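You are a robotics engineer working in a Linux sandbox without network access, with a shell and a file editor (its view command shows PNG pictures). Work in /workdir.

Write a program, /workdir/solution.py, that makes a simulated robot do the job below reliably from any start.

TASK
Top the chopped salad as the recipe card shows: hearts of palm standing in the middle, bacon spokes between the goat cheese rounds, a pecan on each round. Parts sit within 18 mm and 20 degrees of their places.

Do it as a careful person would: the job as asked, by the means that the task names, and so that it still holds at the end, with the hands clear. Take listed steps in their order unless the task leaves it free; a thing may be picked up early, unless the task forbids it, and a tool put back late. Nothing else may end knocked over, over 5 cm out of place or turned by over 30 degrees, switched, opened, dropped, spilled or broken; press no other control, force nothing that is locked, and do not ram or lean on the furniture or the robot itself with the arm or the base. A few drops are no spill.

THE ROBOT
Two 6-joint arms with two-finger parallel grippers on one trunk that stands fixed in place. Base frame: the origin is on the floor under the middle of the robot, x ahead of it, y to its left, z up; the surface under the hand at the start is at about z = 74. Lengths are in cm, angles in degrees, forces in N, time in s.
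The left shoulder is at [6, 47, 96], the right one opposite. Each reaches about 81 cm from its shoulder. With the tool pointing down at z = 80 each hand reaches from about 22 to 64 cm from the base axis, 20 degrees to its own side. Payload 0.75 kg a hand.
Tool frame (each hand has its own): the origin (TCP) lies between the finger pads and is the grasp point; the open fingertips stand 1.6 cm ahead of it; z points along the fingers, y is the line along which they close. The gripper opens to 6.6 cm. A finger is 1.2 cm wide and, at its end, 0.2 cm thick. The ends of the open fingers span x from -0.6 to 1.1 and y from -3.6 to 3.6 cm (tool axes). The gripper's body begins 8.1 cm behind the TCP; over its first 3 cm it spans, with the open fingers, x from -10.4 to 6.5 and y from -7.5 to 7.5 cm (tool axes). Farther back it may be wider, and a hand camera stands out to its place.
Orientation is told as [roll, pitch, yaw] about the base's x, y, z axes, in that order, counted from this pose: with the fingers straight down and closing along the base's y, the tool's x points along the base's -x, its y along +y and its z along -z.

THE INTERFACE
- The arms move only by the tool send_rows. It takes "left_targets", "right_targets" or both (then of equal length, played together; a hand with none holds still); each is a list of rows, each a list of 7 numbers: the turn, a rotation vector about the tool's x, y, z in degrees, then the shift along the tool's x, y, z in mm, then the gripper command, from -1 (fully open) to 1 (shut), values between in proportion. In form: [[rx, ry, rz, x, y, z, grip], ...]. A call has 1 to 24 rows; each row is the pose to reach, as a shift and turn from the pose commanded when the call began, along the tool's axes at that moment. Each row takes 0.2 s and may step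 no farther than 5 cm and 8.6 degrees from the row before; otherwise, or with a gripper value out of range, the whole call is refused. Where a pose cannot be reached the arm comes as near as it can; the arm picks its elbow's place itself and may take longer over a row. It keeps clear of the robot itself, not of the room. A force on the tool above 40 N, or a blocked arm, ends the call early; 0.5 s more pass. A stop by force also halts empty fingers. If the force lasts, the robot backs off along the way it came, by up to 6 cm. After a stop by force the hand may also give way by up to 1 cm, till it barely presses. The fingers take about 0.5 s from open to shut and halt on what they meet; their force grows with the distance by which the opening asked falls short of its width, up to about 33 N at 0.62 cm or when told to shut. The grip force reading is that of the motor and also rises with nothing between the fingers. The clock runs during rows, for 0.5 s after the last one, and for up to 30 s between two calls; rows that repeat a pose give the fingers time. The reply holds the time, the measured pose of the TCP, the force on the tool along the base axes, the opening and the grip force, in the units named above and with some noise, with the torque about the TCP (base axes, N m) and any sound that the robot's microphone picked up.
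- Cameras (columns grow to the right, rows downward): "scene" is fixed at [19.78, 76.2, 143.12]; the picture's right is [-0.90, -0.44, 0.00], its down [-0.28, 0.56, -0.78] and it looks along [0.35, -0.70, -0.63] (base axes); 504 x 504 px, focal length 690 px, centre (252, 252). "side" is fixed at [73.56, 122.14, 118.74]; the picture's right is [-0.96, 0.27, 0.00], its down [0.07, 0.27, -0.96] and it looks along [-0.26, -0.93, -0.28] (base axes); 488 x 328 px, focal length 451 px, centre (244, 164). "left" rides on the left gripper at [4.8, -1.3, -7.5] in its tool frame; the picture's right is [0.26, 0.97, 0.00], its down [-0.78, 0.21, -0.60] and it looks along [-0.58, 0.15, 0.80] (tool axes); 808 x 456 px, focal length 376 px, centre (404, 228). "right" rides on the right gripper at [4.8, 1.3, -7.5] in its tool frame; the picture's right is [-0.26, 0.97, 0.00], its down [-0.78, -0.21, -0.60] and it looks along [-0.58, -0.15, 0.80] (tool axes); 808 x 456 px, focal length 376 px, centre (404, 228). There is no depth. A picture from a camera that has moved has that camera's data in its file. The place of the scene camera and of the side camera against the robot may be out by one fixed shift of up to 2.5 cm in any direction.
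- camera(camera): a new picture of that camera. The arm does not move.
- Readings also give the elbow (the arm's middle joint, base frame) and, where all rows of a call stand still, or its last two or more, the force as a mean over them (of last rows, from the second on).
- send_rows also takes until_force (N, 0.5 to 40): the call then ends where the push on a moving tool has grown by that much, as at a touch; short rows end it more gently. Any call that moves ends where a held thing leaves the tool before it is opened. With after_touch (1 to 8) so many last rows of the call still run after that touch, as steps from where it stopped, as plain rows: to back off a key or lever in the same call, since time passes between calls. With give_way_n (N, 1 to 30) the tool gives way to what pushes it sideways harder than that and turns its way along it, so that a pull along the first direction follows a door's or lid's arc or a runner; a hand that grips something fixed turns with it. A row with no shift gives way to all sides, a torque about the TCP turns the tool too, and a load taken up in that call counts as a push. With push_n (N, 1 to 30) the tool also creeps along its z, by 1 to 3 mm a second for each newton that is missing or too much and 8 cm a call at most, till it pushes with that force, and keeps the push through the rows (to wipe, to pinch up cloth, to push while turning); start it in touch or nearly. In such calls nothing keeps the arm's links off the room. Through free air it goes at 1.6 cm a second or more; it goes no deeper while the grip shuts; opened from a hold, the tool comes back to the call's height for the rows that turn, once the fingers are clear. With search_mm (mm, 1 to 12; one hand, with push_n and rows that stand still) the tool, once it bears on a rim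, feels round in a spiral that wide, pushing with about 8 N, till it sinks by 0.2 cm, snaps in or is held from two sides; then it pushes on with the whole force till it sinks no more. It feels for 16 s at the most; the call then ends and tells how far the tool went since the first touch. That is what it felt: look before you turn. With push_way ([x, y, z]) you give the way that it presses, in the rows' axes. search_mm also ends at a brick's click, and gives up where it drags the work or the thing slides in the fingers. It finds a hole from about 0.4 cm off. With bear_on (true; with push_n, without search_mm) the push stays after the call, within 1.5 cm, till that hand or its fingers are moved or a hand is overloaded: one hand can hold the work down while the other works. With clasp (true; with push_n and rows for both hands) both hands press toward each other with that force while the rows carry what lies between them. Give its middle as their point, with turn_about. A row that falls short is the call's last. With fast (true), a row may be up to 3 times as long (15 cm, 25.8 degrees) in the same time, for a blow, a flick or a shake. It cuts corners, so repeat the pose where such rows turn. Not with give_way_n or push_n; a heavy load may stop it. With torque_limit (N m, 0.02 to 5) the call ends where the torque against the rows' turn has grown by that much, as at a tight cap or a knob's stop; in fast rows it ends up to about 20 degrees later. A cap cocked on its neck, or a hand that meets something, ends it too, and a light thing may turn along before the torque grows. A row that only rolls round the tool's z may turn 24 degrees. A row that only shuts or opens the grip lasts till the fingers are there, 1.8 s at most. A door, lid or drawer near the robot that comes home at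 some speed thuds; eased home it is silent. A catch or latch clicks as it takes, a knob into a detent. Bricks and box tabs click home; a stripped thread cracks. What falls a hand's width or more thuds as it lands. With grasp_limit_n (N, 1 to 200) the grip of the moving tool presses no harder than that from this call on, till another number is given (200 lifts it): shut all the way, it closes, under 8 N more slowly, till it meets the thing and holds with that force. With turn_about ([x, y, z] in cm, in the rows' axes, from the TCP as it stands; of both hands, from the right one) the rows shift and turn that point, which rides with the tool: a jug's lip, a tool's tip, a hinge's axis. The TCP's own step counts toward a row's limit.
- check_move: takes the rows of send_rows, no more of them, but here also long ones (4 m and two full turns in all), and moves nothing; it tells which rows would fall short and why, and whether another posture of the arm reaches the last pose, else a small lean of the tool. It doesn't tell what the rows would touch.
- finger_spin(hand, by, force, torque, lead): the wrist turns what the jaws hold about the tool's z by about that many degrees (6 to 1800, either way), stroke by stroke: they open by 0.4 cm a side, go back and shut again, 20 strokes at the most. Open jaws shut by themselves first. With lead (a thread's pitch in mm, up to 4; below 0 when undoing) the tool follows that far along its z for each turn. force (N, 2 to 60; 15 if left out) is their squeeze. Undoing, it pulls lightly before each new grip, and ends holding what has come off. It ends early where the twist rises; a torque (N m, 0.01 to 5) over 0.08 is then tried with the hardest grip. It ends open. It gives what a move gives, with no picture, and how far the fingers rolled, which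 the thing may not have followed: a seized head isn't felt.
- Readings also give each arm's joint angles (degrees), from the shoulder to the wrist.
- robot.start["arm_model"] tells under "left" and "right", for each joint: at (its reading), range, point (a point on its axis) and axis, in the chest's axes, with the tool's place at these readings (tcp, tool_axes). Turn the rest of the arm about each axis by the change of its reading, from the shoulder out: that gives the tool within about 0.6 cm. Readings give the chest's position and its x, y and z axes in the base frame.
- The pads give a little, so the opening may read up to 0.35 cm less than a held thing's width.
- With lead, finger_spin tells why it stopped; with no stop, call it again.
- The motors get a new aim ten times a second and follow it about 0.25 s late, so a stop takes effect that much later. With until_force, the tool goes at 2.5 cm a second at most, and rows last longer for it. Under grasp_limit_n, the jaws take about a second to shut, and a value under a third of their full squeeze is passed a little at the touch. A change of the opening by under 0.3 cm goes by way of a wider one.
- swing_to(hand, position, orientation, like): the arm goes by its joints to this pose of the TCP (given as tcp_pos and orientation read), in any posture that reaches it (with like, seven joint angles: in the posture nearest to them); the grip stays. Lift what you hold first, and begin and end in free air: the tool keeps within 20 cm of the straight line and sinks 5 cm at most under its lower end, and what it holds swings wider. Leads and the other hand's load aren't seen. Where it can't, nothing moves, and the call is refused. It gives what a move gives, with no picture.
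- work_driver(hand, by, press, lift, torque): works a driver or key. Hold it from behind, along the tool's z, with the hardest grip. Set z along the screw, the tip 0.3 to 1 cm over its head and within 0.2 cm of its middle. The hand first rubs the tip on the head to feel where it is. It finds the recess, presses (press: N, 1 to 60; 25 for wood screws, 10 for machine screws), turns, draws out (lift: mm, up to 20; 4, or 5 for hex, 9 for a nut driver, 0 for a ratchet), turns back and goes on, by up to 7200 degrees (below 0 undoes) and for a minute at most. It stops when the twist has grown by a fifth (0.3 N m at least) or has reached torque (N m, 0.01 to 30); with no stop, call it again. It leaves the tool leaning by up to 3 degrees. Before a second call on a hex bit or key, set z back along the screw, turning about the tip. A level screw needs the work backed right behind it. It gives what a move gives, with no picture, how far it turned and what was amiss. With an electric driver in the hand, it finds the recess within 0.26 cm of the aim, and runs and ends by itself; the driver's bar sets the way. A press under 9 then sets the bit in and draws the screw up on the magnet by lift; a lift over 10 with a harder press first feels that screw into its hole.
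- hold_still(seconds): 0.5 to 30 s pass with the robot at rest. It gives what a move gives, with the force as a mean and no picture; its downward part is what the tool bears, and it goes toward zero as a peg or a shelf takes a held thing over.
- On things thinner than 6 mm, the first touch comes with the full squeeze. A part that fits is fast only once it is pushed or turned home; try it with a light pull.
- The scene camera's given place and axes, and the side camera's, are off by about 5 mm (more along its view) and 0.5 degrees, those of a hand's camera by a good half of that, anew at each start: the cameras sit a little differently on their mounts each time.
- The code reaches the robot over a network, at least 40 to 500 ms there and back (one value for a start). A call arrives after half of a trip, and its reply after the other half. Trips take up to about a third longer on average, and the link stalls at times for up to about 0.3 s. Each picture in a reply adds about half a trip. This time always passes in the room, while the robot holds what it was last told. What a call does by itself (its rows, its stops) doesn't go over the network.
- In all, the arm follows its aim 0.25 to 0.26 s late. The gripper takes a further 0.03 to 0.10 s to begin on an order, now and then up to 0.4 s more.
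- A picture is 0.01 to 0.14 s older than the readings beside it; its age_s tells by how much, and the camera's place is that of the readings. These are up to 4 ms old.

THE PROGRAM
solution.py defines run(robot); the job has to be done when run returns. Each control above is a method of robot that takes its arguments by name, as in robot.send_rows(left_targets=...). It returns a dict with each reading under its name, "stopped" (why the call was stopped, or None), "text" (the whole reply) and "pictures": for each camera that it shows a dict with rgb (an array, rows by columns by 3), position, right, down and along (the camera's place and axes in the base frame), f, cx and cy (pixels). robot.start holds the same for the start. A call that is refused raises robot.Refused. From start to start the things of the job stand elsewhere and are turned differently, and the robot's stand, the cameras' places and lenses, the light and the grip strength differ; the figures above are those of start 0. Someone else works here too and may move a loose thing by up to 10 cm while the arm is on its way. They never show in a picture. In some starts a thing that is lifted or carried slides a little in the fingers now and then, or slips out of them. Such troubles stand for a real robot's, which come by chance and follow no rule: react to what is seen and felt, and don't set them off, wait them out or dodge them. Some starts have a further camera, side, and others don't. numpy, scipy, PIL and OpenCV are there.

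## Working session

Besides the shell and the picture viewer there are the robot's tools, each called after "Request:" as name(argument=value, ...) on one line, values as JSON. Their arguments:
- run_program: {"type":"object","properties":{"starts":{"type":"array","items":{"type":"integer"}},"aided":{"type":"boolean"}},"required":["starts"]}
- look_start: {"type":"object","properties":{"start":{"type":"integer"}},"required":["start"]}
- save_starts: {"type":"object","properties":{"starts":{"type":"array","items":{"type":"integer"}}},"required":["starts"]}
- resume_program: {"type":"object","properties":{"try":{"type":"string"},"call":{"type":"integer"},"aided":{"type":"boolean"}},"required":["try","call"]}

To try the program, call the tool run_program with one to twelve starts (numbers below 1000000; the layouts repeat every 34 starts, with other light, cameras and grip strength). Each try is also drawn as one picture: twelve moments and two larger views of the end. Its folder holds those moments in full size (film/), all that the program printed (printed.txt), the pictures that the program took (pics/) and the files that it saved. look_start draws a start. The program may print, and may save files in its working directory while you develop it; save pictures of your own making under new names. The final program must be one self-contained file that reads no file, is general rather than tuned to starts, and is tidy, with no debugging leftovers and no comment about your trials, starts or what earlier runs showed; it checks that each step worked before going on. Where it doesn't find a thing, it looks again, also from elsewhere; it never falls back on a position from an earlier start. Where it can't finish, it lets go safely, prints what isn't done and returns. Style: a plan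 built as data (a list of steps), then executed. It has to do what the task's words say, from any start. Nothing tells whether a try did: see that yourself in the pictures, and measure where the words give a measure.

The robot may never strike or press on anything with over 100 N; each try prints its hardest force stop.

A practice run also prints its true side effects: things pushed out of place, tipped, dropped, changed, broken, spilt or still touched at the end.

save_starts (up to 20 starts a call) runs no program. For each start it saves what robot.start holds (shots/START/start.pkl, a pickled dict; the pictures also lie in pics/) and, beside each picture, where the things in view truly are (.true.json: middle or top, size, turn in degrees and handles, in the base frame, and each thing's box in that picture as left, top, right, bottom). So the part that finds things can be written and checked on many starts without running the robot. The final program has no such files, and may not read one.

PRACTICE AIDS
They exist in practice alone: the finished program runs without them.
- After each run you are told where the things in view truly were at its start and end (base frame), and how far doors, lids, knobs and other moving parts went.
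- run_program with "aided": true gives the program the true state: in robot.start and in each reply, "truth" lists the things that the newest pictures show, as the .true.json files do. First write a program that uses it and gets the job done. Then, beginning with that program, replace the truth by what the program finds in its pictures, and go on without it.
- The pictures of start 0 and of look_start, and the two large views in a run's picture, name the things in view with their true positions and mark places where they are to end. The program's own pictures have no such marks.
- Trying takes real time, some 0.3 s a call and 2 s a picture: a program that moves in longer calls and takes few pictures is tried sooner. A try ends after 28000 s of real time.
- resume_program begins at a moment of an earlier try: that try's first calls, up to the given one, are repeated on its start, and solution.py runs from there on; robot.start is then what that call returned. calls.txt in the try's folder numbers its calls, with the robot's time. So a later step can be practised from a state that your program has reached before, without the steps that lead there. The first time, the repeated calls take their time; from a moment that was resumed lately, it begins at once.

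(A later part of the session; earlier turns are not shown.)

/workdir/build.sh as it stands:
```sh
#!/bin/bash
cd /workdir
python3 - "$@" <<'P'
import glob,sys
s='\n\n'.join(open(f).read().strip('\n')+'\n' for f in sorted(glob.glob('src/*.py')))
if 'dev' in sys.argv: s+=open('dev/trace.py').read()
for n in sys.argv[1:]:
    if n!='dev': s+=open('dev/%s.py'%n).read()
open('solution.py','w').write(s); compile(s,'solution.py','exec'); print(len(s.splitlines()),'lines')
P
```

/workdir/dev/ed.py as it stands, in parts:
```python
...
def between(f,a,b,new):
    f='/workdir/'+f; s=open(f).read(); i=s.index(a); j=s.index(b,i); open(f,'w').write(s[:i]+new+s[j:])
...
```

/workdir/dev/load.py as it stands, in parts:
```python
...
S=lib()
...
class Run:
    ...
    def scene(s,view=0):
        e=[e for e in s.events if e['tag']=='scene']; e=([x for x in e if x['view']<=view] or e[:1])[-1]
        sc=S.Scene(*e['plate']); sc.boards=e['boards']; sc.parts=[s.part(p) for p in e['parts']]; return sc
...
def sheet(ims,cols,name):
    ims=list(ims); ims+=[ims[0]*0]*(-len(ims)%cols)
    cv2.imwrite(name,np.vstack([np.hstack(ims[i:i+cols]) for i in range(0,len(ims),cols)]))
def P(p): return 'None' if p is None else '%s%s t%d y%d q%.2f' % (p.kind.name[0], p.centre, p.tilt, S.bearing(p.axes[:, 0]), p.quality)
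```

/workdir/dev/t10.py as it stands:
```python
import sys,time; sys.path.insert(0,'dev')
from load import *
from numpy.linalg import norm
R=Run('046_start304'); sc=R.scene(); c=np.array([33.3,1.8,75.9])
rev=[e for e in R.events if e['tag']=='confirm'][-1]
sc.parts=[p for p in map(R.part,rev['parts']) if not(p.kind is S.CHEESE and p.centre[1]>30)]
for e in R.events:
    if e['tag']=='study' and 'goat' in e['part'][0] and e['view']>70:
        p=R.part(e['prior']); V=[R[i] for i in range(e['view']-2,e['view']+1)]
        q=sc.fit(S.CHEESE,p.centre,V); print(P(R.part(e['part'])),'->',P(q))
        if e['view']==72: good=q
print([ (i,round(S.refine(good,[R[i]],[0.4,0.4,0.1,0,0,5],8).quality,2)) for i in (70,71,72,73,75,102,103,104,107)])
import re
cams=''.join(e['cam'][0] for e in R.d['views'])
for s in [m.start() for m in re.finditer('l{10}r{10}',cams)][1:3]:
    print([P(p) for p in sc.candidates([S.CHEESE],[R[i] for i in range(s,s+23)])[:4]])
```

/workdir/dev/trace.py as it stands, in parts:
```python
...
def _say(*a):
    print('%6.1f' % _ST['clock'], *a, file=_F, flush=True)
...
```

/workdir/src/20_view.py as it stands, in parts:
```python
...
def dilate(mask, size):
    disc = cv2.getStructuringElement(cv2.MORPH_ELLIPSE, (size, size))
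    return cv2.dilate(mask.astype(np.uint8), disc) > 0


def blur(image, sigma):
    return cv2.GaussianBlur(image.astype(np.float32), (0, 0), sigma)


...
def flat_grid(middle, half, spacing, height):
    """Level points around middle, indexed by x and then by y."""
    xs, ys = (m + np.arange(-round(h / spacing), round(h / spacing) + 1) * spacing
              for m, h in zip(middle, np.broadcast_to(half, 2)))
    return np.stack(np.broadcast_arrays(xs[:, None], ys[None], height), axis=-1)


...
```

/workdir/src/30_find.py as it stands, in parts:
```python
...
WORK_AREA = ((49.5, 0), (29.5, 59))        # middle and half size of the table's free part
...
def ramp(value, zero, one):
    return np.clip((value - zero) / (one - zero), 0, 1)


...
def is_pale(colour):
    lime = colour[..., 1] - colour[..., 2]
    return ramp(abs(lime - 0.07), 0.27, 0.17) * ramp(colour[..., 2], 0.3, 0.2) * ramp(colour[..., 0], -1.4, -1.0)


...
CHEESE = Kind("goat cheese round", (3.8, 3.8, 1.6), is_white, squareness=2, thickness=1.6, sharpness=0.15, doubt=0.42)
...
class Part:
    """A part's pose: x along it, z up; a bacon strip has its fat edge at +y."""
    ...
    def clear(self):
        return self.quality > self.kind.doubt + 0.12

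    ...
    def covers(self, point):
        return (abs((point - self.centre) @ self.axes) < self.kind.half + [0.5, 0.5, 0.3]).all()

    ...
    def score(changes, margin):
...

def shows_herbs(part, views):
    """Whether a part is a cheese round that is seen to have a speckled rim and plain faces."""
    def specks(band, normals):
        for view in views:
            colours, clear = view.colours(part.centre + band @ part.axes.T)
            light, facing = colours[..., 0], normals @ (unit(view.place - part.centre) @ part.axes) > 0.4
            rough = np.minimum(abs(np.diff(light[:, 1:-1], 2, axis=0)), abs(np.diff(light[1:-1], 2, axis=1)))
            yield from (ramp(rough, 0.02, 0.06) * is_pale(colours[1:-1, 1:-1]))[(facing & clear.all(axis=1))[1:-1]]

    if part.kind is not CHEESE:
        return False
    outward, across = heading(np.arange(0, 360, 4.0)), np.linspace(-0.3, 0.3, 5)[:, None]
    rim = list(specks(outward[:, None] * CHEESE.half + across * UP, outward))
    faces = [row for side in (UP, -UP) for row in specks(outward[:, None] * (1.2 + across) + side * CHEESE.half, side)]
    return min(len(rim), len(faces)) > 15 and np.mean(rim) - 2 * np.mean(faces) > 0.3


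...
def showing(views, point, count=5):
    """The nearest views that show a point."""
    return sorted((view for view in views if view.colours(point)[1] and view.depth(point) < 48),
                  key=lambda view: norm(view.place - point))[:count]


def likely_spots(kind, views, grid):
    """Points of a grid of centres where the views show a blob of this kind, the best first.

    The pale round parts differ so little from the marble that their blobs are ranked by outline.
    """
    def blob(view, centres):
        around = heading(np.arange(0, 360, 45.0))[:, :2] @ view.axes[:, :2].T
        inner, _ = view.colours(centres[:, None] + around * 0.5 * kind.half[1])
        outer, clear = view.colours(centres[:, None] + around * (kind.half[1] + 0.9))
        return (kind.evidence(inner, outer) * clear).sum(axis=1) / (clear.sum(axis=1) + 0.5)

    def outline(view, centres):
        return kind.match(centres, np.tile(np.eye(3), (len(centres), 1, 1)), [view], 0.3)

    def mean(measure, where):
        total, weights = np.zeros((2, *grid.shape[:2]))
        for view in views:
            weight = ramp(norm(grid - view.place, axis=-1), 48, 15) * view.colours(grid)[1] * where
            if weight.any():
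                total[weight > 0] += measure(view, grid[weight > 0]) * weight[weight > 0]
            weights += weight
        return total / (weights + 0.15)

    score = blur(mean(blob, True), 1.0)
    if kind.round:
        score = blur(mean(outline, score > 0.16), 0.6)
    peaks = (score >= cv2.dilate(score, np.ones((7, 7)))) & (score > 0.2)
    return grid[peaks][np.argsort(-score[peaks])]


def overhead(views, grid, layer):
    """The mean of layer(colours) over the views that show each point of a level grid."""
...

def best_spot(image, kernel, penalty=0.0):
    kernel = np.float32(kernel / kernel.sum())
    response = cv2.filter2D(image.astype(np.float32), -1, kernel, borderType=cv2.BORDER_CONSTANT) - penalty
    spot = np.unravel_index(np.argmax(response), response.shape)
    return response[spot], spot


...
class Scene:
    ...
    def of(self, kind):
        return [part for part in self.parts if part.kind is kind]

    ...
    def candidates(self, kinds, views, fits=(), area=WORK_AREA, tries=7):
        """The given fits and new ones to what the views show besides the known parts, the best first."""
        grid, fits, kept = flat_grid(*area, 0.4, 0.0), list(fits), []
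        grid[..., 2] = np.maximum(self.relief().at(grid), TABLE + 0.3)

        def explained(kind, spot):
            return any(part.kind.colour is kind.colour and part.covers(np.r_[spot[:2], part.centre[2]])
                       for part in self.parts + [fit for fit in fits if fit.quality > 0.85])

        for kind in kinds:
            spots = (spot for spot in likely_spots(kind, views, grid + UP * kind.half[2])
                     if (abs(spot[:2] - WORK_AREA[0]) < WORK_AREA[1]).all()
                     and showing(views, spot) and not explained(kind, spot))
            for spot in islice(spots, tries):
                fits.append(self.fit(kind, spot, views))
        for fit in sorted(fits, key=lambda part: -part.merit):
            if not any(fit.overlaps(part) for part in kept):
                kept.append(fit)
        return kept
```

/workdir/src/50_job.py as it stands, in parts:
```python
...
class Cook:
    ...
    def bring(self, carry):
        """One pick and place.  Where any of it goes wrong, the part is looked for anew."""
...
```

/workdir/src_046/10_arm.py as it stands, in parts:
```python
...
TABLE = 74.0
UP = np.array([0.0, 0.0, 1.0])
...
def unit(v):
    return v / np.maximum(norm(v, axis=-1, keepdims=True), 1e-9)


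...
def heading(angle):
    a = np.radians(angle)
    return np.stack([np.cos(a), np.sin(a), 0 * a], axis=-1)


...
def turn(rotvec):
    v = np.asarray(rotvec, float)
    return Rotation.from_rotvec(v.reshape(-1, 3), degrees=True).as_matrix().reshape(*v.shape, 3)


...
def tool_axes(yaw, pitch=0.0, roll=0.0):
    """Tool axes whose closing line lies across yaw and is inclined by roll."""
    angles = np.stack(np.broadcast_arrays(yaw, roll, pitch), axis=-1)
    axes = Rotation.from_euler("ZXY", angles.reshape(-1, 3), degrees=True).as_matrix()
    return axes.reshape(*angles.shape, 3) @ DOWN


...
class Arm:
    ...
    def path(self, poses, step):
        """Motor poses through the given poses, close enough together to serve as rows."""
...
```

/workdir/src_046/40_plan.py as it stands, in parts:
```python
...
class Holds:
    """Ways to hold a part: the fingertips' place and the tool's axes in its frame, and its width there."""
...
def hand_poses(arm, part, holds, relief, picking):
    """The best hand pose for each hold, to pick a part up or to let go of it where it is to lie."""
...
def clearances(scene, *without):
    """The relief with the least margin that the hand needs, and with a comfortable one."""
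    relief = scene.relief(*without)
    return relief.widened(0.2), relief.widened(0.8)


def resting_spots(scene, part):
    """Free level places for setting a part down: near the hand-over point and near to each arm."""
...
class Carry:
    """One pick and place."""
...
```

```bash
cd /workdir; sed -i 's/@ part.axes) > 0.4$/@ part.axes) > 0.25/' src/30_find.py; python3 dev/t10.py | grep -E "q0.[4-9]|g\[7|g\[33" | cut -c1-150; cat > dev/wheel.py <<'E'


# ==== development harness: stand the cheese on its edge first
PLAN = PLAN[2:3]
_survey0 = Cook.survey
def _edge(c):
    _survey0(c)
    if _ST.get('snug'): return
    _ST['snug'] = True; arm = c.arms[0]
    rng = np.random.default_rng(int(abs(c.scene.middle[0]) * 1000))
    pitch = np.array([-45., 45]); axes = tool_axes(np.array([0, 0]), pitch)
    holds = Holds(axes[:, :, 2] * [0.55, 0.55, 0] - UP * 0.3, axes, np.full(2, 3.8))
    for _ in range(6):
        todo = [p for p in c.scene.of(CHEESE) if p.tilt < 45]
        if not todo: break
        best = None
        for part in todo[:1]:
            relief = clearances(c.scene, part); pk = hand_poses(arm, part, holds, relief, True).costs
            for spot in resting_spots(c.scene, part)[:4]:
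                for yaw in rng.uniform(0, 360, 5):
                    goal = Part(CHEESE, spot + UP * 1.9, turn(UP * yaw) @ turn([90, 0, 0]))
                    t = pk + hand_poses(arm, goal, holds, relief, False).costs
                    if best is None or t.min() < best.cost: best = Carry(t.min(), arm, part, holds[np.argmin(t)], goal)
        if not np.isfinite(best.cost): continue
        c.bring(best); _say('SNUG tilts', [int(p.tilt) for p in c.scene.of(CHEESE)])
    for a in c.arms: a.setbacks.clear()
    c.scene.parts = [p for p in c.scene.parts if p.kind is not CHEESE]
    _say('SNUG done'); _survey0(c)
Cook.survey = _edge
E
./build.sh dev wheel
```

```text
g[33.26  1.89 75.91] t89 y72 q0.26 -> g[33.26  1.89 75.91] t89 y72 q0.50
g[33.22  1.84 74.88] t0 y-7 q0.29 -> g[33.24  1.83 75.95] t89 y72 q0.49
g[79.39  5.08 74.98] t0 y18 q0.33 -> g[79.39  5.08 74.98] t0 y18 q0.33
g[33.24  1.85 75.88] t89 y73 q0.26 -> g[33.24  1.85 75.88] t89 y73 q0.50
g[79.35  5.12 75.03] t0 y10 q0.36 -> g[79.35  5.12 75.03] t0 y10 q0.36
g[33.24  1.83 75.88] t89 y72 q0.27 -> g[33.24  1.83 75.88] t89 y72 q0.51
g[33.25  1.82 75.87] t89 y73 q0.27 -> g[33.25  1.82 75.87] t89 y73 q0.51
g[79.7   4.87 75.05] t0 y3 q0.35 -> g[79.7   4.87 75.05] t0 y3 q0.35
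g[33.28  1.81 75.87] t89 y74 q0.27 -> g[33.28  1.81 75.87] t89 y74 q0.51
['g[55.75 24.4  75.84] t0 y-26 q0.85', 'g[56.64 14.42 75.85] t0 y-25 q0.70', 'g[56.48 42.83 74.71] t0 y-31 q0.52', 'g[60.27 28.02 75.8 ] t89 y86 q0.47
['g[33.17  1.85 75.87] t89 y71 q0.58', 'g[ 51.64 -16.33  77.36] t76 y-6 q0.38', 'g[ 47.56 -16.6   76.89] t0 y-7 q0.32', 'g[50.24 10.44 74.4 ] t0 y-27 
1696 lines
```

Request:
run_program(starts=[304,200,236], aided=true)

```text
start 304: the program ran to its end; ended at 849 s after 380 calls; force stops 0; side effects: none; picture: runs/048_start304/film.png
truly, at the start (base frame, cm): salad plate middle [52.9, -5.0, 75.4], turned -90.0 degrees; heart of palm piece middle [53.6, 30.7, 76.3], turned 85.0 degrees; heart of palm piece middle [35.9, 24.4, 75.3], turned 76.0 degrees; heart of palm piece middle [34.6, 18.5, 75.3], turned -42.0 degrees; bacon strip middle [57.1, -23.2, 75.5], turned 15.0 degrees; bacon strip middle [63.0, -53.1, 74.5], turned 78.0 degrees; bacon strip middle [61.0, -39.5, 75.1], turned -162.0 degrees; goat cheese round middle [56.7, 42.4, 74.8], turned 22.0 degrees; goat cheese round middle [55.9, 24.1, 75.8], turned 33.0 degrees; goat cheese round middle [56.7, 14.1, 75.8], turned -59.0 degrees; candied pecan middle [35.4, -12.2, 74.5], turned -18.0 degrees; candied pecan middle [44.6, -32.7, 75.5], turned -1.0 degrees; candied pecan middle [45.1, -39.9, 75.5], turned 7.0 degrees; white prep board middle [49.3, -32.4, 74.5], turned -86.0 degrees; maple prep board middle [51.0, 23.5, 74.5], turned -90.0 degrees
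truly, at the end (base frame, cm): salad plate middle [52.9, -5.0, 75.4], turned -90.0 degrees; heart of palm piece middle [54.3, 30.7, 76.3], turned 81.0 degrees; heart of palm piece middle [35.9, 24.4, 75.3], turned 76.0 degrees; heart of palm piece middle [34.6, 18.5, 75.3], turned -42.0 degrees; bacon strip middle [57.1, -23.2, 75.5], turned 15.0 degrees; bacon strip middle [63.0, -53.1, 74.5], turned 78.0 degrees; bacon strip middle [61.0, -39.5, 75.1], turned -162.0 degrees; goat cheese round middle [49.6, -10.5, 77.6], turned 88.0 degrees; goat cheese round middle [49.5, 0.9, 77.6], turned 103.0 degrees; goat cheese round middle [59.3, -5.1, 77.6], turned 162.0 degrees; candied pecan middle [35.4, -12.2, 74.5], turned -18.0 degrees; candied pecan middle [44.6, -32.7, 75.5], turned -1.0 degrees; candied pecan middle [45.1, -39.9, 75.5], turned 7.0 degrees; white prep board middle [49.3, -32.4, 74.5], turned -86.0 degrees; maple prep board middle [51.0, 23.5, 74.5], turned -90.0 degrees
The salad is topped.

start 200: the program ran to its end; ended at 1256 s after 587 calls; force stops 0; side effects: none; picture: runs/048_start200/film.png
truly, at the start (base frame, cm): salad plate middle [55.7, 5.5, 75.4], turned -88.0 degrees; heart of palm piece middle [26.2, 43.0, 75.2], turned -93.0 degrees; heart of palm piece middle [63.5, 37.5, 75.3], turned -116.0 degrees; heart of palm piece middle [28.8, 23.4, 75.2], turned -75.0 degrees; bacon strip middle [69.7, -22.1, 74.5], turned 66.0 degrees; bacon strip middle [30.3, -8.5, 74.5], turned 77.0 degrees; bacon strip middle [29.4, -19.7, 74.5], turned 110.0 degrees; goat cheese round middle [41.9, 44.7, 75.8], turned -11.0 degrees; goat cheese round middle [43.2, 34.2, 75.8], turned 3.0 degrees; goat cheese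 round middle [44.9, 27.9, 75.8], turned 133.0 degrees; candied pecan middle [46.3, -16.3, 75.5], turned 7.0 degrees; candied pecan middle [46.3, -23.5, 75.5], turned -5.0 degrees; candied pecan middle [46.3, -30.7, 75.5], turned 3.0 degrees; white prep board middle [51.0, -23.5, 74.5], turned -90.0 degrees; maple prep board middle [39.2, 33.7, 74.5], turned -82.0 degrees
truly, at the end (base frame, cm): salad plate middle [55.7, 5.5, 75.4], turned -88.0 degrees; heart of palm piece middle [26.2, 43.0, 75.2], turned -93.0 degrees; heart of palm piece middle [63.5, 37.5, 75.3], turned -116.0 degrees; heart of palm piece middle [28.8, 23.4, 75.2], turned -75.0 degrees; bacon strip middle [69.7, -22.1, 74.5], turned 66.0 degrees; bacon strip middle [30.3, -8.5, 74.5], turned 77.0 degrees; bacon strip middle [29.4, -19.7, 74.5], turned 110.0 degrees; goat cheese round middle [40.5, 26.9, 76.9], turned 155.0 degrees; goat cheese round middle [32.3, 9.4, 75.9], turned -24.0 degrees; goat cheese round middle [35.6, -10.4, 75.9], turned -125.0 degrees; candied pecan middle [46.3, -16.3, 75.5], turned 7.0 degrees; candied pecan middle [46.3, -23.5, 75.5], turned -5.0 degrees; candied pecan middle [46.3, -30.7, 75.5], turned 3.0 degrees; maple prep board middle [39.2, 33.7, 74.5], turned -82.0 degrees; white prep board middle [51.0, -23.5, 74.5], turned -90.0 degrees
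Not finished: not everything was found within reach. Not in place: 3 x goat cheese round.

start 236: the program ran to its end; ended at 774 s after 383 calls; force stops 0; side effects: none; picture: runs/048_start236/film.png
truly, at the start (base frame, cm): salad plate middle [52.9, -5.0, 75.4], turned -90.0 degrees; heart of palm piece middle [53.6, 30.7, 76.3], turned 85.0 degrees; heart of palm piece middle [35.9, 24.4, 75.3], turned 76.0 degrees; heart of palm piece middle [34.6, 18.5, 75.3], turned -42.0 degrees; bacon strip middle [57.1, -23.2, 75.5], turned 15.0 degrees; bacon strip middle [63.0, -53.1, 74.5], turned 78.0 degrees; bacon strip middle [61.0, -39.5, 75.1], turned -162.0 degrees; goat cheese round middle [56.7, 42.4, 74.8], turned 22.0 degrees; goat cheese round middle [55.9, 24.1, 75.8], turned 33.0 degrees; goat cheese round middle [56.7, 14.1, 75.8], turned -59.0 degrees; candied pecan middle [35.4, -12.2, 74.5], turned -18.0 degrees; candied pecan middle [44.6, -32.7, 75.5], turned -1.0 degrees; candied pecan middle [45.1, -39.9, 75.5], turned 7.0 degrees; white prep board middle [49.3, -32.4, 74.5], turned -86.0 degrees; maple prep board middle [51.0, 23.5, 74.5], turned -90.0 degrees
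truly, at the end (base frame, cm): salad plate middle [52.8, -5.0, 75.4], turned -90.0 degrees; heart of palm piece middle [53.6, 30.7, 76.3], turned 85.0 degrees; heart of palm piece middle [35.9, 24.4, 75.3], turned 76.0 degrees; heart of palm piece middle [34.6, 18.5, 75.3], turned -42.0 degrees; bacon strip middle [57.1, -23.2, 75.5], turned 15.0 degrees; bacon strip middle [63.0, -53.1, 74.5], turned 78.0 degrees; bacon strip middle [61.0, -39.5, 75.1], turned -162.0 degrees; goat cheese round middle [49.4, -11.1, 77.6], turned -150.0 degrees; goat cheese round middle [49.6, 0.5, 77.6], turned -127.0 degrees; goat cheese round middle [59.2, -5.5, 77.6], turned -62.0 degrees; candied pecan middle [35.4, -12.2, 74.5], turned -18.0 degrees; candied pecan middle [44.6, -32.7, 75.5], turned -1.0 degrees; candied pecan middle [45.1, -39.9, 75.5], turned 7.0 degrees; white prep board middle [49.3, -32.4, 74.5], turned -86.0 degrees; maple prep board middle [50.9, 23.5, 74.5], turned -90.0 degrees
The salad is topped.
```

```bash
cd /workdir; for r in $(ls runs | tail -3); do echo == $r; grep -E "SNUG|PICK|study g|picked F|placed|SURVEY|END|confirm None" runs/$r/trace.txt | sed -E 's/(\.[0-9])[0-9]/\1/g; s/ +/ /g' | cut -c1-140 | head -42; done
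```

```text
== 048_start200
 0.0 SURVEY
 77.5 PICK call 45 left cost 1.3 g[44.5 28.0 75.8] t0 y-28 q0.8 => g[33. 0. 75.9] t89 y-89 q0.0
 116.4 confirm None TRUE[38.4 27.3 75.8] t0 y129
 116.4 picked False w 6.5
 130.9 study g[44.5 28.0 75.8] t0 y-28 q0.8 -> g[46.4 29.6 75.5] t0 y-2 q0.1 TRUE[43.2 34.2 75.8] t0 y3
 130.9 SNUG tilts [0, 0, 0]
 130.9 PICK call 55 left cost 1.3 g[42.7 34.3 75.8] t0 y-23 q0.8 => g[33. 9. 75.9] t89 y157 q0.0
 167.6 confirm None TRUE[32.3 9.4 75.9] t90 y-24
 167.6 placed False g[33. 9. 75.9] t89 y157 q0.0 err [0. 0. 0.] TRUE[32.3 9.4 75.9] t90 y-24
 179.1 study g[33. 9. 75.9] t89 y157 q0.0 -> g[32.1 9.4 75.7] t89 y156 q0.2 TRUE[32.3 9.4 75.9] t90 y-24
 193.7 study g[28.8 23.7 77.2 ] t0 y-16 q0.4 -> g[28.8 23.4 77.1] t0 y-9 q0.3 TRUE[36.3 27.1 75.8] t0 y130
 193.7 SURVEY
 307.2 study g[35.3 20.7 76.4] t89 y-170 q0.3 -> g[35.5 19.6 74.5] t0 y-1 q0.2 TRUE[36.3 27.1 75.8] t0 y130
 320.0 study g[28.0 40.8 76.2] t80 y91 q0.3 -> g[27.8 40.9 75.8] t73 y95 q0.2 TRUE[41.9 44.7 75.8] t0 y-11
 342.4 study g[44.8 -1.4 77.2] t0 y-11 q0.2 -> g[45.4 -1.2 77.8] t82 y-39 q0.3 TRUE[32.3 9.4 75.9] t90 y-24
 363.6 study g[28.0 35.5 74.6] t0 y-20 q0.2 -> g[27.8 36.4 74.7] t0 y-13 q0.2 TRUE[36.3 27.1 75.8] t0 y130
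 377.5 study g[51.5 17.8 76.6] t0 y-14 q0.2 -> g[50.8 17.9 77.4 ] t89 y19 q0.2 TRUE[36.3 27.1 75.8] t0 y130
 505.0 study g[27.5 40.2 75.5] t11 y0 q0.3 -> g[27.3 40.0 74.5] t0 y-4 q0.2 TRUE[41.9 44.7 75.8] t0 y-11
 518.1 study g[37.2 19.9 74.6] t0 y-21 q0.2 -> g[35.6 19.6 74.5] t0 y-15 q0.2 TRUE[36.3 27.1 75.8] t0 y130
 530.4 study g[29.4 26.2 74.5] t0 y-17 q0.2 -> g[29.2 26.2 74.5] t0 y-5 q0.2 TRUE[36.3 27.1 75.8] t0 y130
 542.9 study g[32.3 9.5 75.7] t89 y-25 q0.2 -> g[32.1 9.4 75.7] t89 y-22 q0.5 TRUE[32.3 9.4 75.9] t90 y-24
 542.9 SNUG tilts [0, 0, 89]
 542.9 PICK call 250 left cost 1.3 g[41.3 44.7 75.7] t0 y-24 q0.6 => g[37. 13. 75.9] t89 y-66 q0.0
 575.7 confirm None TRUE[39.2 14.5 74.8] t0 y42
 575.7 placed False g[37. 13. 75.9] t89 y-66 q0.0 err [0. 0. 0.] TRUE[39.2 14.5 74.8] t0 y42
 587.2 study g[37. 13. 75.9] t89 y-66 q0.0 -> g[38.9 14.5 74.5] t0 y-7 q0.5 TRUE[39.2 14.5 74.8] t0 y42
 587.2 SNUG tilts [0, 89, 0]
 587.2 PICK call 275 left cost 1.4 g[35.9 27.1 75.7 ] t0 y-26 q0.8 => g[ 36. -10. 75.9] t89 y-124 q0.0
 628.0 placed False g[ 36. -10. 75.9] t89 y-124 q0.0 err [0. 0. 0.] TRUE[ 35.6 -10.4 75.9] t90 y-125
 649.1 study g[ 36. -10. 75.9] t89 y-124 q0.0 -> g[ 35.6 -10.4 75.9] t89 y53 q0.5 TRUE[ 35.6 -10.4 75.9] t90 y-125
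 649.1 SNUG tilts [89, 0, 89]
 649.1 PICK call 302 left cost 1.7 g[38.9 14.5 74.5] t0 y-7 q0.5 => g[40. 27. 76.9] t89 y-25 q0.0
 691.8 placed False g[40. 27. 76.9] t89 y-25 q0.0 err [0. 0. 0.] TRUE[40.5 26.9 76.9] t90 y155
 703.3 study g[40. 27. 76.9] t89 y-25 q0.0 -> g[40.1 26.9 76.8] t89 y155 q0.7 TRUE[40.5 26.9 76.9] t90 y155
 703.3 SNUG tilts [89, 89, 89]
 703.3 SNUG done
 703.3 SURVEY
 824.4 study g[28.4 33.0 75.1] t21 y3 q0.4 -> g[28.2 33.4 74.8] t0 y-21 q0.2 TRUE[40.5 26.9 76.9] t90 y155
 836.6 study g[27.7 37.2 74.6] t0 y-9 q0.4 -> g[27.8 36.4 74.7] t0 y-10 q0.2 TRUE[40.5 26.9 76.9] t90 y155
 849.2 study g[30.4 23.9 77.3] t0 y-15 q0.3 -> g[28.8 23.6 77.0] t0 y-2 q0.2 TRUE[40.5 26.9 76.9] t90 y155
 861.6 study g[36.2 20.8 75.8] t89 y8 q0.2 -> g[37.0 19.8 74.6] t0 y-6 q0.2 TRUE[40.5 26.9 76.9] t90 y155
 877.2 study g[67.1 4.2 77.5] t0 y-9 q0.2 -> g[66.3 5.0 77.8 ] t89 y66 q0.2 TRUE[40.5 26.9 76.9] t90 y155
== 048_start236
 0.0 SURVEY
 119.4 study g[56.3 43.0 74.6] t0 y-26 q0.5 -> g[56.3 43.0 74.6 ] t0 y-31 q0.5 TRUE[56.7 42.4 74.8] t0 y22
 119.4 PICK call 53 left cost 1.4 g[55.8 24.6 75.8] t0 y-27 q0.8 => g[37. 31. 75.9] t89 y159 q0.0
 167.0 confirm None TRUE[37.1 30.7 75.9] t90 y157
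 167.0 placed False g[37. 31. 75.9] t89 y159 q0.0 err [0. 0. 0.] TRUE[37.1 30.7 75.9] t90 y157
 177.8 study g[37. 31. 75.9] t89 y159 q0.0 -> g[36.9 30.9 75.9] t89 y160 q0.5 TRUE[37.1 30.7 75.9] t90 y157
 177.8 SNUG tilts [0, 0, 89]
 177.8 PICK call 80 left cost 1.3 g[56.8 14.6 75.8] t0 y-15 q0.8 => g[47. 26. 76.9] t89 y-173 q0.0
 209.9 placed False g[47. 26. 76.9] t89 y-173 q0.0 err [0. 0. 0.] TRUE[46. 25.5 76.9] t90 y4
 220.9 study g[47. 26. 76.9] t89 y-173 q0.0 -> g[45.9 25.9 76.9] t89 y6 q0.9 TRUE[46. 25.5 76.9] t90 y4
 220.9 SNUG tilts [0, 89, 89]
 220.9 PICK call 104 left cost 1.6 g[56.3 43.0 74.6 ] t0 y-31 q0.5 => g[31. 28. 75.9] t89 y154 q0.0
 254.8 confirm None TRUE[31.3 27.6 75.9] t90 y152
 254.8 placed False g[31. 28. 75.9] t89 y154 q0.0 err [0. 0. 0.] TRUE[31.3 27.6 75.9] t90 y152
 265.7 study g[31. 28. 75.9] t89 y154 q0.0 -> g[31.1 27.7 75.9] t89 y-26 q0.5 TRUE[31.3 27.6 75.9] t90 y152
 265.7 SNUG tilts [89, 89, 89]
 265.7 SNUG done
 265.7 SURVEY
 371.3 study g[ 51.9 -16.3 77.3 ] t75 y-3 q0.3 -> g[ 52.1 -17.0 77.7] t78 y176 q0.3 TRUE[46. 25.5 76.9] t90 y4
 389.3 study g[50.0 10.4 75. ] t0 y-23 q0.2 -> g[50.7 10.6 75.1] t18 y-26 q0.3 TRUE[46. 25.5 76.9] t90 y4
 409.3 study g[ 43.6 -13.2 76.5] t0 y-18 q0.2 -> g[ 43.2 -12.5 76.9] t0 y-12 q0.2 TRUE[46. 25.5 76.9] t90 y4
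 421.8 study g[ 58.9 -19.9 74.5] t0 y-1 q0.2 -> g[ 58.7 -19.6 74.6] t0 y-4 q0.2 TRUE[46. 25.5 76.9] t90 y4
 435.8 study g[62.5 -4.6 77.7 ] t0 y4 q0.1 -> g[64.5 -4.2 78.7] t89 y81 q0.1 TRUE[46. 25.5 76.9] t90 y4
 561.8 study g[31.1 27.7 75.8] t89 y154 q0.5 -> g[31.1 27.7 75.9 ] t89 y-26 q0.5 TRUE[31.3 27.6 75.9] t90 y152
 561.8 PICK call 276 left cost 5.0 g[45.9 25.9 76.9] t89 y6 q0.9 => g[33. 9. 74.8] t0 y0 q0.0
 599.0 placed True g[33.0 9. 74.7] t0 y0 q0.5 err [ 0.0 -0. -0.0] TRUE[32.8 8.8 74.8] t180 y-32
 599.0 PICK call 296 right cost 1.2 g[33.0 9. 74.7] t0 y0 q0.5 => g[60. -4.9 77.6] t0 y0 q0.0
 639.9 placed True g[59.8 -5.2 77.5] t0 y1 q0.7 err [-0.1 -0.3 -0.0] TRUE[59.3 -5.5 77.6] t180 y-62
 661.8 study g[40.3 29.5 75.8] t89 y-21 q0.5 -> g[40.3 29.5 75.9] t89 y159 q0.6 TRUE[40.5 29.3 75.9] t90 y-22
 661.8 PICK call 327 left cost 1.6 g[40.3 29.5 75.9] t89 y159 q0.6 => g[49.9 0.9 77.6 ] t0 y119 q0.0
 693.8 placed True g[49.9 0.9 77.5 ] t0 y120 q0.8 err [-0.0 0.0 -0.1 ] TRUE[49.7 0.5 77.6] t0 y-127
 693.8 PICK call 346 left cost 4.6 g[31.1 27.7 75.9 ] t89 y-26 q0.5 => g[ 49.9 -10.7 77.6 ] t0 y-120 q0.0
 742.3 placed True g[ 49.8 -10.7 77.5] t0 y-117 q0.7 err [-0.0 -0.0 -0.0] TRUE[ 49.4 -11.1 77.6] t180 y-150
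 774.1 END cpu 83 pictures 123 calls 383
== 048_start304
 0.0 SURVEY
 131.8 study g[56.4 42.8 74.6] t0 y-33 q0.5 -> g[56.3 42.8 74.5] t0 y-37 q0.5 TRUE[56.7 42.4 74.8] t0 y22
 131.8 PICK call 53 left cost 1.4 g[55.7 24.4 75.7] t0 y-14 q0.8 => g[33. 9. 75.9] t89 y156 q0.0
 183.1 confirm None TRUE[32.3 9.4 75.9] t90 y153
 183.1 placed False g[33. 9. 75.9] t89 y156 q0.0 err [0. 0. 0.] TRUE[32.3 9.4 75.9] t90 y153
 195.4 study g[33. 9. 75.9] t89 y156 q0.0 -> g[32.2 9.5 75.9 ] t89 y-24 q0.5 TRUE[32.3 9.4 75.9] t90 y153
 195.4 SNUG tilts [0, 0, 89]
 195.4 PICK call 81 left cost 1.3 g[56.6 14.4 75.7] t0 y-21 q0.8 => g[37. 31. 75.9] t89 y148 q0.0
 232.8 confirm None TRUE[37.9 30.7 75.9] t90 y-33
 232.8 placed False g[37. 31. 75.9] t89 y148 q0.0 err [0. 0. 0.] TRUE[37.9 30.7 75.9] t90 y-33
 245.3 study g[37. 31. 75.9] t89 y148 q0.0 -> g[37.7 30.9 75.8] t89 y-30 q0.5 TRUE[37.9 30.7 75.9] t90 y-33
 245.3 SNUG tilts [0, 89, 89]
 245.3 PICK call 105 left cost 1.6 g[56.3 42.8 74.5] t0 y-37 q0.5 => g[47. 26. 76.9] t89 y-8 q0.0
 282.1 confirm None TRUE[46.8 26. 76.9] t90 y-9
 282.1 placed False g[47. 26. 76.9] t89 y-8 q0.0 err [0. 0. 0.] TRUE[46.8 26. 76.9] t90 y-9
 294.6 study g[47. 26. 76.9] t89 y-8 q0.0 -> g[46.6 26.3 76.8] t89 y-9 q0.9 TRUE[46.8 26. 76.9] t90 y-9
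 294.6 SNUG tilts [89, 89, 89]
 294.6 SNUG done
 294.6 SURVEY
 425.4 study g[37.7 30.8 75.8] t89 y-33 q0.5 -> g[37.7 30.9 75.9] t89 y149 q0.5 TRUE[37.9 30.7 75.9] t90 y-33
 449.8 study g[63.6 -2.9 77.2] t53 y93 q0.3 -> g[63.6 -3.9 77.3] t0 y34 q0.2 TRUE[32.3 9.4 75.9] t90 y153
 463.1 study g[ 50.2 -17.4 76.7] t0 y-28 q0.2 -> g[ 51.4 -17.0 77.5] t75 y177 q0.3 TRUE[32.3 9.4 75.9] t90 y153
 476.6 study g[ 53.8 -17.5 76.9] t0 y-9 q0.2 -> g[ 53.8 -17.4 76.5] t0 y-7 q0.2 TRUE[32.3 9.4 75.9] t90 y153
 489.6 study g[ 43.4 -13.2 76.7] t0 y-29 q0.2 -> g[ 43. -12.6 77.2 ] t0 y-11 q0.2 TRUE[32.3 9.4 75.9] t90 y153
 625.2 study g[32.3 9.4 75.9] t89 y-26 q0.5 -> g[32.2 9.5 75.8] t89 y154 q0.5 TRUE[32.3 9.4 75.9] t90 y153
 625.2 PICK call 277 left cost 5.2 g[37.7 30.9 75.9] t89 y149 q0.5 => g[33. 0. 74.8] t0 y0 q0.0
 668.3 placed True g[32.9 0.1 74.7] t0 y0 q0.5 err [-0.1 0.1 -0.0] TRUE[32.9 0. 74.8] t0 y-149
 668.3 PICK call 297 right cost 1.2 g[32.9 0.1 74.7] t0 y0 q0.5 => g[59.7 -4.8 77.6] t0 y0 q0.0
 710.4 placed True g[59.5 -4.9 77.5] t0 y-1 q0.7 err [-0.1 -0.1 -0.0] TRUE[59.3 -5.1 77.6] t0 y162
 710.4 PICK call 318 left cost 1.6 g[32.2 9.5 75.8] t89 y154 q0.5 => g[49.6 1. 77.6 ] t0 y119 q0.0
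 759.1 placed True g[49.6 1.1 77.4] t0 y120 q0.8 err [-0.0 0.1 -0.1] TRUE[49.5 0.9 77.6] t0 y103
 759.1 PICK call 342 left cost 2.2 g[46.6 26.3 76.9] t89 y-6 q0.9 => g[ 49.6 -10.6 77.6 ] t0 y-120 q0.0
 813.7 placed True g[ 49.7 -10.3 77.4] t0 y-121 q0.7 err [ 0.1 0.2 -0.1] TRUE[ 49.6 -10.5 77.6] t0 y88
 848.6 END cpu 83 pictures 120 calls 380
```

```bash
cd /workdir; cat > /tmp/e.py <<'E'
import sys; sys.path.insert(0,'dev'); from ed import *
between(F,"def shows_herbs","    if part.kind is not CHEESE",'''def speckle(colours):
    """How speckled and pale a grid of colours is, at all but its outermost points."""
    light = colours[..., 0]
    rough = np.minimum(abs(np.diff(light[:, 1:-1], 2, axis=0)), abs(np.diff(light[1:-1], 2, axis=1)))
    return ramp(rough, 0.02, 0.06) * is_pale(colours[1:-1, 1:-1])


def shows_herbs(part, views):
    """Whether a part is a cheese round that is seen to have a speckled rim and plain faces."""
    def specks(band, normals):
        for view in views:
            colours, clear = view.colours(part.centre + band @ part.axes.T)
            facing = normals @ (unit(view.place - part.centre) @ part.axes) > 0.25
            yield from speckle(colours)[(facing & clear.all(axis=1))[1:-1]]

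''')
sub(F,"def best_spot(",'''def rolled_rounds(views, area):
    """Points where the views show a lone speckled patch, as of a cheese round on its edge; the best first."""
    grid = flat_grid(*area, 0.2, TABLE + CHEESE.size[0] - 0.3)
    specks = overhead(views, grid, lambda colours: np.pad(speckle(colours), 1))
    return peaks(grid, blur(specks, 3) - 2 * blur(specks, 12), 0.03) - UP * 1.4


def peaks(grid, score, least):
    high = (score >= cv2.dilate(score, np.ones((7, 7)))) & (score > least)
    return grid[high][np.argsort(-score[high])]


def best_spot(''')
sub(F,"""    peaks = (score >= cv2.dilate(score, np.ones((7, 7)))) & (score > 0.2)
    return grid[peaks][np.argsort(-score[peaks])]
""","    return peaks(grid, score, 0.2)\n")
E
python3 /tmp/e.py; cat > dev/t12.py <<'E'
import sys,time,re; sys.path.insert(0,'dev')
from load import *
from numpy.linalg import norm
ims=[]
for name in sys.argv[1:]:
    R=Run(name); cams=''.join(e['cam'][0] for e in R.d['views'])
    st=[m.start() for m in re.finditer('l{10}r{10}',cams)]
    for s in st[-2:]:
        V=[R[i] for i in range(s,s+20)]
        T={tuple(t['centre']):t for v in V for t in v.truth if t['size'][0]<7}.values()
        t0=time.time()
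        grid=S.flat_grid(*S.WORK_AREA,0.2,77.5); sp=S.overhead(V,grid,lambda c:np.pad(S.speckle(c),1)); sc=S.blur(sp,3)-2*S.blur(sp,12)
        out=[]
        for p in S.peaks(grid,sc,0.0)[:8]:
            t=min(T,key=lambda t:norm((t['centre']-p)[:2])); d=norm((t['centre']-p)[:2]); i=tuple(np.round((p-grid[0,0])[:2]/0.2).astype(int))
            out.append('%s:%.2f'%((t['name'][0]+('E' if abs(t['tilt']-90)<20 else '')+'%.1f'%d) if d<2.5 else '(%d,%d)'%tuple(p[:2]),sc[i]))
        print(name,s,'edge',sum(t['name'][0]=='g' and abs(t['tilt']-90)<20 for t in T),' '.join(out),'%.1fs'%(time.time()-t0))
    ims.append(np.clip(S.blur(sp,1.5)*600,0,255).astype(np.uint8))
sheet(ims,2,'/tmp/a.png')
E
python3 dev/t12.py 046_start304 048_start304 048_start200 048_start236
```

```text
046_start304 190 edge 1 (78,-44):0.16 g1.8:0.13 gE1.2:0.12 (41,-11):0.11 g1.1:0.11 gE0.8:0.11 (78,30):0.10 (58,-42):0.10 0.5s
046_start304 228 edge 1 gE1.2:0.22 (19,-5):0.11 h0.9:0.11 (19,5):0.10 (78,-44):0.10 (70,-25):0.10 (74,54):0.09 (25,52):0.09 0.4s
048_start304 41 edge 3 h0.3:0.33 h0.7:0.29 h0.2:0.28 gE0.3:0.23 gE0.9:0.22 gE1.4:0.21 gE1.1:0.20 (35,9):0.18 0.4s
048_start304 79 edge 3 h0.3:0.31 h0.4:0.31 gE0.9:0.26 h0.3:0.22 gE0.1:0.18 gE0.2:0.17 (78,-44):0.14 (73,53):0.13 0.3s
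048_start200 162 edge 3 (34,-13):0.24 h0.9:0.22 gE0.9:0.20 (77,-31):0.18 hE1.7:0.14 (33,11):0.14 (35,6):0.14 (65,11):0.13 0.4s
048_start200 200 edge 3 gE1.8:0.27 h0.6:0.22 gE0.9:0.20 gE1.4:0.17 (34,11):0.17 hE1.7:0.15 hE2.3:0.14 (19,-3):0.13 0.4s
048_start236 41 edge 3 h0.6:0.33 h0.9:0.27 gE0.3:0.26 h0.3:0.24 (19,-29):0.20 gE1.4:0.19 gE0.8:0.17 gE1.1:0.13 0.5s
048_start236 79 edge 3 h0.6:0.36 h0.4:0.28 gE0.4:0.25 gE1.2:0.20 gE0.6:0.19 (79,-44):0.16 h0.3:0.16 gE1.4:0.15 0.5s
```

View /tmp/a.png

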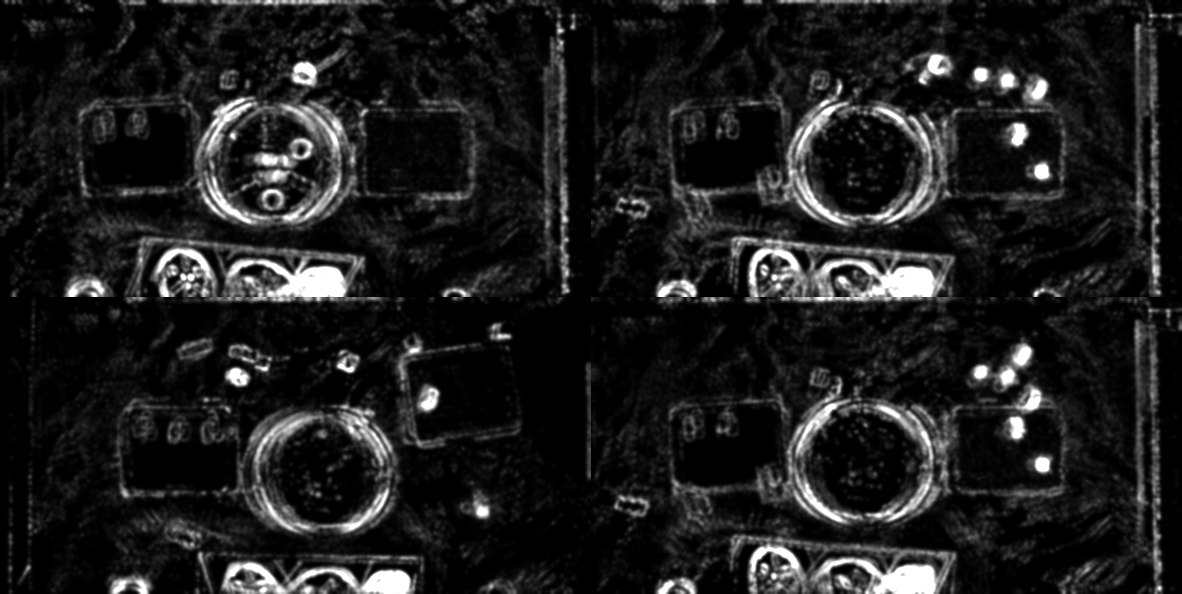

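```bash
cd /workdir; cat > /tmp/e.py <<'E'
import sys; sys.path.insert(0,'dev'); from ed import *
between(F,"def rolled_rounds","def peaks",'''def speckled_spots(views, area):
    """Points where the views show a lone speckled patch, as of a cheese round on its edge; the best first."""
    grid = flat_grid(*area, 0.2, TABLE + 2.5)
    specks = overhead(views, grid, lambda colours: np.pad(speckle(colours), 1))
    return peaks(grid, blur(specks, 6) - 1.6 * blur(specks, 16), 0.05)


''')
sub(F,"""        for fit in sorted(fits, key=lambda part: -part.merit):""","""        if CHEESE in kinds:
            spots = (spot for spot in speckled_spots(views, area)
                     if on_table(spot) and not any(part.covers(spot) for part in self.parts + fits if part.merit > 0))
            for spot in islice(spots, 2):
                fits.append(self.fit(CHEESE, spot, views))
                fits[-1].quality = max(fits[-1].quality, CHEESE.doubt - 0.01)      # worth a close look
        for fit in sorted(fits, key=lambda part: -part.merit):""")
sub(F,"""                     if (abs(spot[:2] - WORK_AREA[0]) < WORK_AREA[1]).all()
                     and showing(views, spot) and not explained(kind, spot))""","""                     if on_table(spot) and not explained(kind, spot))""")
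sub(F,"""        def explained(kind, spot):""","""        def on_table(spot):
            return (abs(spot[:2] - WORK_AREA[0]) < WORK_AREA[1]).all() and showing(views, spot)

        def explained(kind, spot):""")
E
python3 /tmp/e.py; cat > dev/t13.py <<'E'
import sys,time,re; sys.path.insert(0,'dev')
from load import *
from numpy.linalg import norm
from sol import heading,UP,unit,ramp,is_pale,CHEESE
def cues(part,views):
    out=[]
    outward=heading(np.arange(0,360,4.0))@part.axes.T; off=np.linspace(-0.3,0.3,5)[:,None]
    for v in views:
        toward=unit(v.place-part.centre); r=[]
        for pts,fac in ((part.centre+outward[:,None]*1.9+off*part.axes[:,2],outward@toward>0.25),(part.centre+outward[:,None]*(1.2+off)+0.8*np.sign(toward@part.axes[:,2])*part.axes[:,2],True)):
            colours,clear=v.colours(pts); s=S.speckle(colours)[(clear.all(axis=1)&fac)[1:-1]]
            r.append('%.2f'%(s.mean()) if len(s) else '-')
        out.append('/'.join(r)+'@%.2f'%abs(toward@part.axes[:,2]))
    return ' '.join(out)
for name in sys.argv[1:]:
    R=Run(name); cams=''.join(e['cam'][0] for e in R.d['views'])
    st=[m.start() for m in re.finditer('l{10}r{10}',cams)]
    sc=R.scene(); rev=[e for e in R.events if e['tag']=='confirm'][-1]
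    sc.parts=[p for p in map(R.part,rev['parts']) if p.kind is not CHEESE]
    def tag(p,T):
        t=min(T,key=lambda t:norm((t['centre']-p.centre)[:2])); d=norm((t['centre']-p.centre)[:2])
        return (t['name'][0]+('E' if abs(t['tilt']-90)<20 else '')+'%.1f'%d) if d<2.5 else '(%d,%d)'%tuple(p.centre[:2])
    for s in st[-2:]:
        V=[R[i] for i in range(s,s+23)]
        T={tuple(t['centre']):t for v in V for t in v.truth if t['size'][0]<7}.values()
        print(name,s,' '.join('%s:t%d q%.2f'%(tag(p,T),p.tilt,p.quality) for p in sc.candidates([CHEESE],V)[:5]))
    for e in R.events:
        if e['tag']=='study' and 'goat' in e['part'][0]:
            p=R.part(e['prior']); V=[R[i] for i in range(e['view']-2,e['view']+1)]
            T=[t for v in V for t in v.truth if t['size'][0]<7]
            if T and tag(p,T).startswith('gE') and name[:3]=='048':
                q=sc.fit(CHEESE,p.centre,V); print('   ',P(q),cues(q,V))
E
(python3 dev/t13.py 046_start304 048_start304 >/tmp/o1 2>&1 & python3 dev/t13.py 048_start200 048_start236 > /tmp/o2 2>&1; wait); cat /tmp/o1 /tmp/o2
```

```text
046_start304 190 g0.1:t0 q0.78 g0.3:t0 q0.66 gE0.1:t89 q0.54 (41,-12):t0 q0.41 (60,-13):t0 q0.41
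046_start304 228 g0.2:t0 q0.84 g0.3:t0 q0.73 gE0.1:t89 q0.56 (41,-13):t89 q0.41 (61,-13):t89 q0.41
048_start304 41 gE0.4:t89 q0.90 gE0.1:t89 q0.55 gE0.2:t89 q0.54 (52,-16):t75 q0.42 (61,2):t0 q0.41
048_start304 79 gE0.4:t89 q0.88 gE0.3:t89 q0.52 gE0.1:t89 q0.51 (62,2):t0 q0.41 (61,2):t11 q0.41
    g[32.27  9.51 75.9 ] t89 y-24 q0.53 0.62/0.00@0.30 0.55/0.02@0.19 0.62/0.00@0.45
    g[37.74 30.91 75.88] t89 y-30 q0.54 0.50/0.01@0.40 0.42/0.17@0.08 0.41/0.01@0.43
    g[46.61 26.34 76.85] t89 y-9 q0.93 0.52/0.04@0.36 0.51/0.04@0.09 0.56/0.01@0.43
    g[37.77 30.91 75.91] t89 y149 q0.54 0.50/0.02@0.36 0.44/0.21@0.07 0.38/0.02@0.42
    g[32.28  9.54 75.88] t89 y154 q0.53 0.67/0.01@0.43 0.57/0.01@0.18 0.58/0.02@0.30
048_start200 162 gE0.3:t89 q0.62 gE1.0:t89 q0.41 (64,-1):t0 q0.41 (42,11):t89 q0.31 hE1.7:t0 q0.30
048_start200 200 gE0.4:t89 q0.64 gE0.0:t89 q0.41 gE0.2:t89 q0.41 (27,39):t39 q0.41 (28,36):t9 q0.40
    g[32.16  9.41 75.71] t89 y156 q0.28 0.47/0.01@0.29 0.20/0.01@0.19 0.23/0.01@0.45
    g[32.19  9.41 75.72] t89 y-22 q0.55 0.30/0.01@0.44 0.24/0.01@0.20 0.46/0.01@0.30
    g[ 35.61 -10.45  75.96] t89 y53 q0.55 0.49/0.00@0.39 0.37/0.00@0.07 0.39/0.00@0.43
    g[40.17 26.97 76.82] t89 y155 q0.73 0.23/0.00@0.41 0.19/0.14@0.01 0.46/0.01@0.40
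048_start236 41 gE0.4:t89 q0.95 gE0.3:t89 q0.57 gE0.2:t89 q0.51 (60,-12):t0 q0.41 (51,-16):t75 q0.34
048_start236 79 gE0.5:t89 q0.92 gE0.4:t89 q0.62 gE0.2:t89 q0.53 (62,2):t89 q0.41 (63,-9):t89 q0.41
    g[36.93 30.98 75.93] t89 y160 q0.55 0.50/0.03@0.42 0.53/0.15@0.02 0.63/0.01@0.42
    g[45.94 25.92 76.93] t89 y6 q0.91 0.41/0.01@0.46 0.41/0.01@0.22 0.45/0.03@0.27
    g[31.14 27.76 75.92] t89 y-26 q0.55 0.56/0.01@0.43 0.49/0.13@0.06 0.46/0.01@0.40
    g[31.16 27.78 75.9 ] t89 y-26 q0.53 0.55/0.01@0.43 0.47/0.11@0.06 0.48/0.02@0.39
    g[40.39 29.58 75.93] t89 y159 q0.64 0.54/0.03@0.42 0.42/0.21@0.00 0.48/0.00@0.41
```

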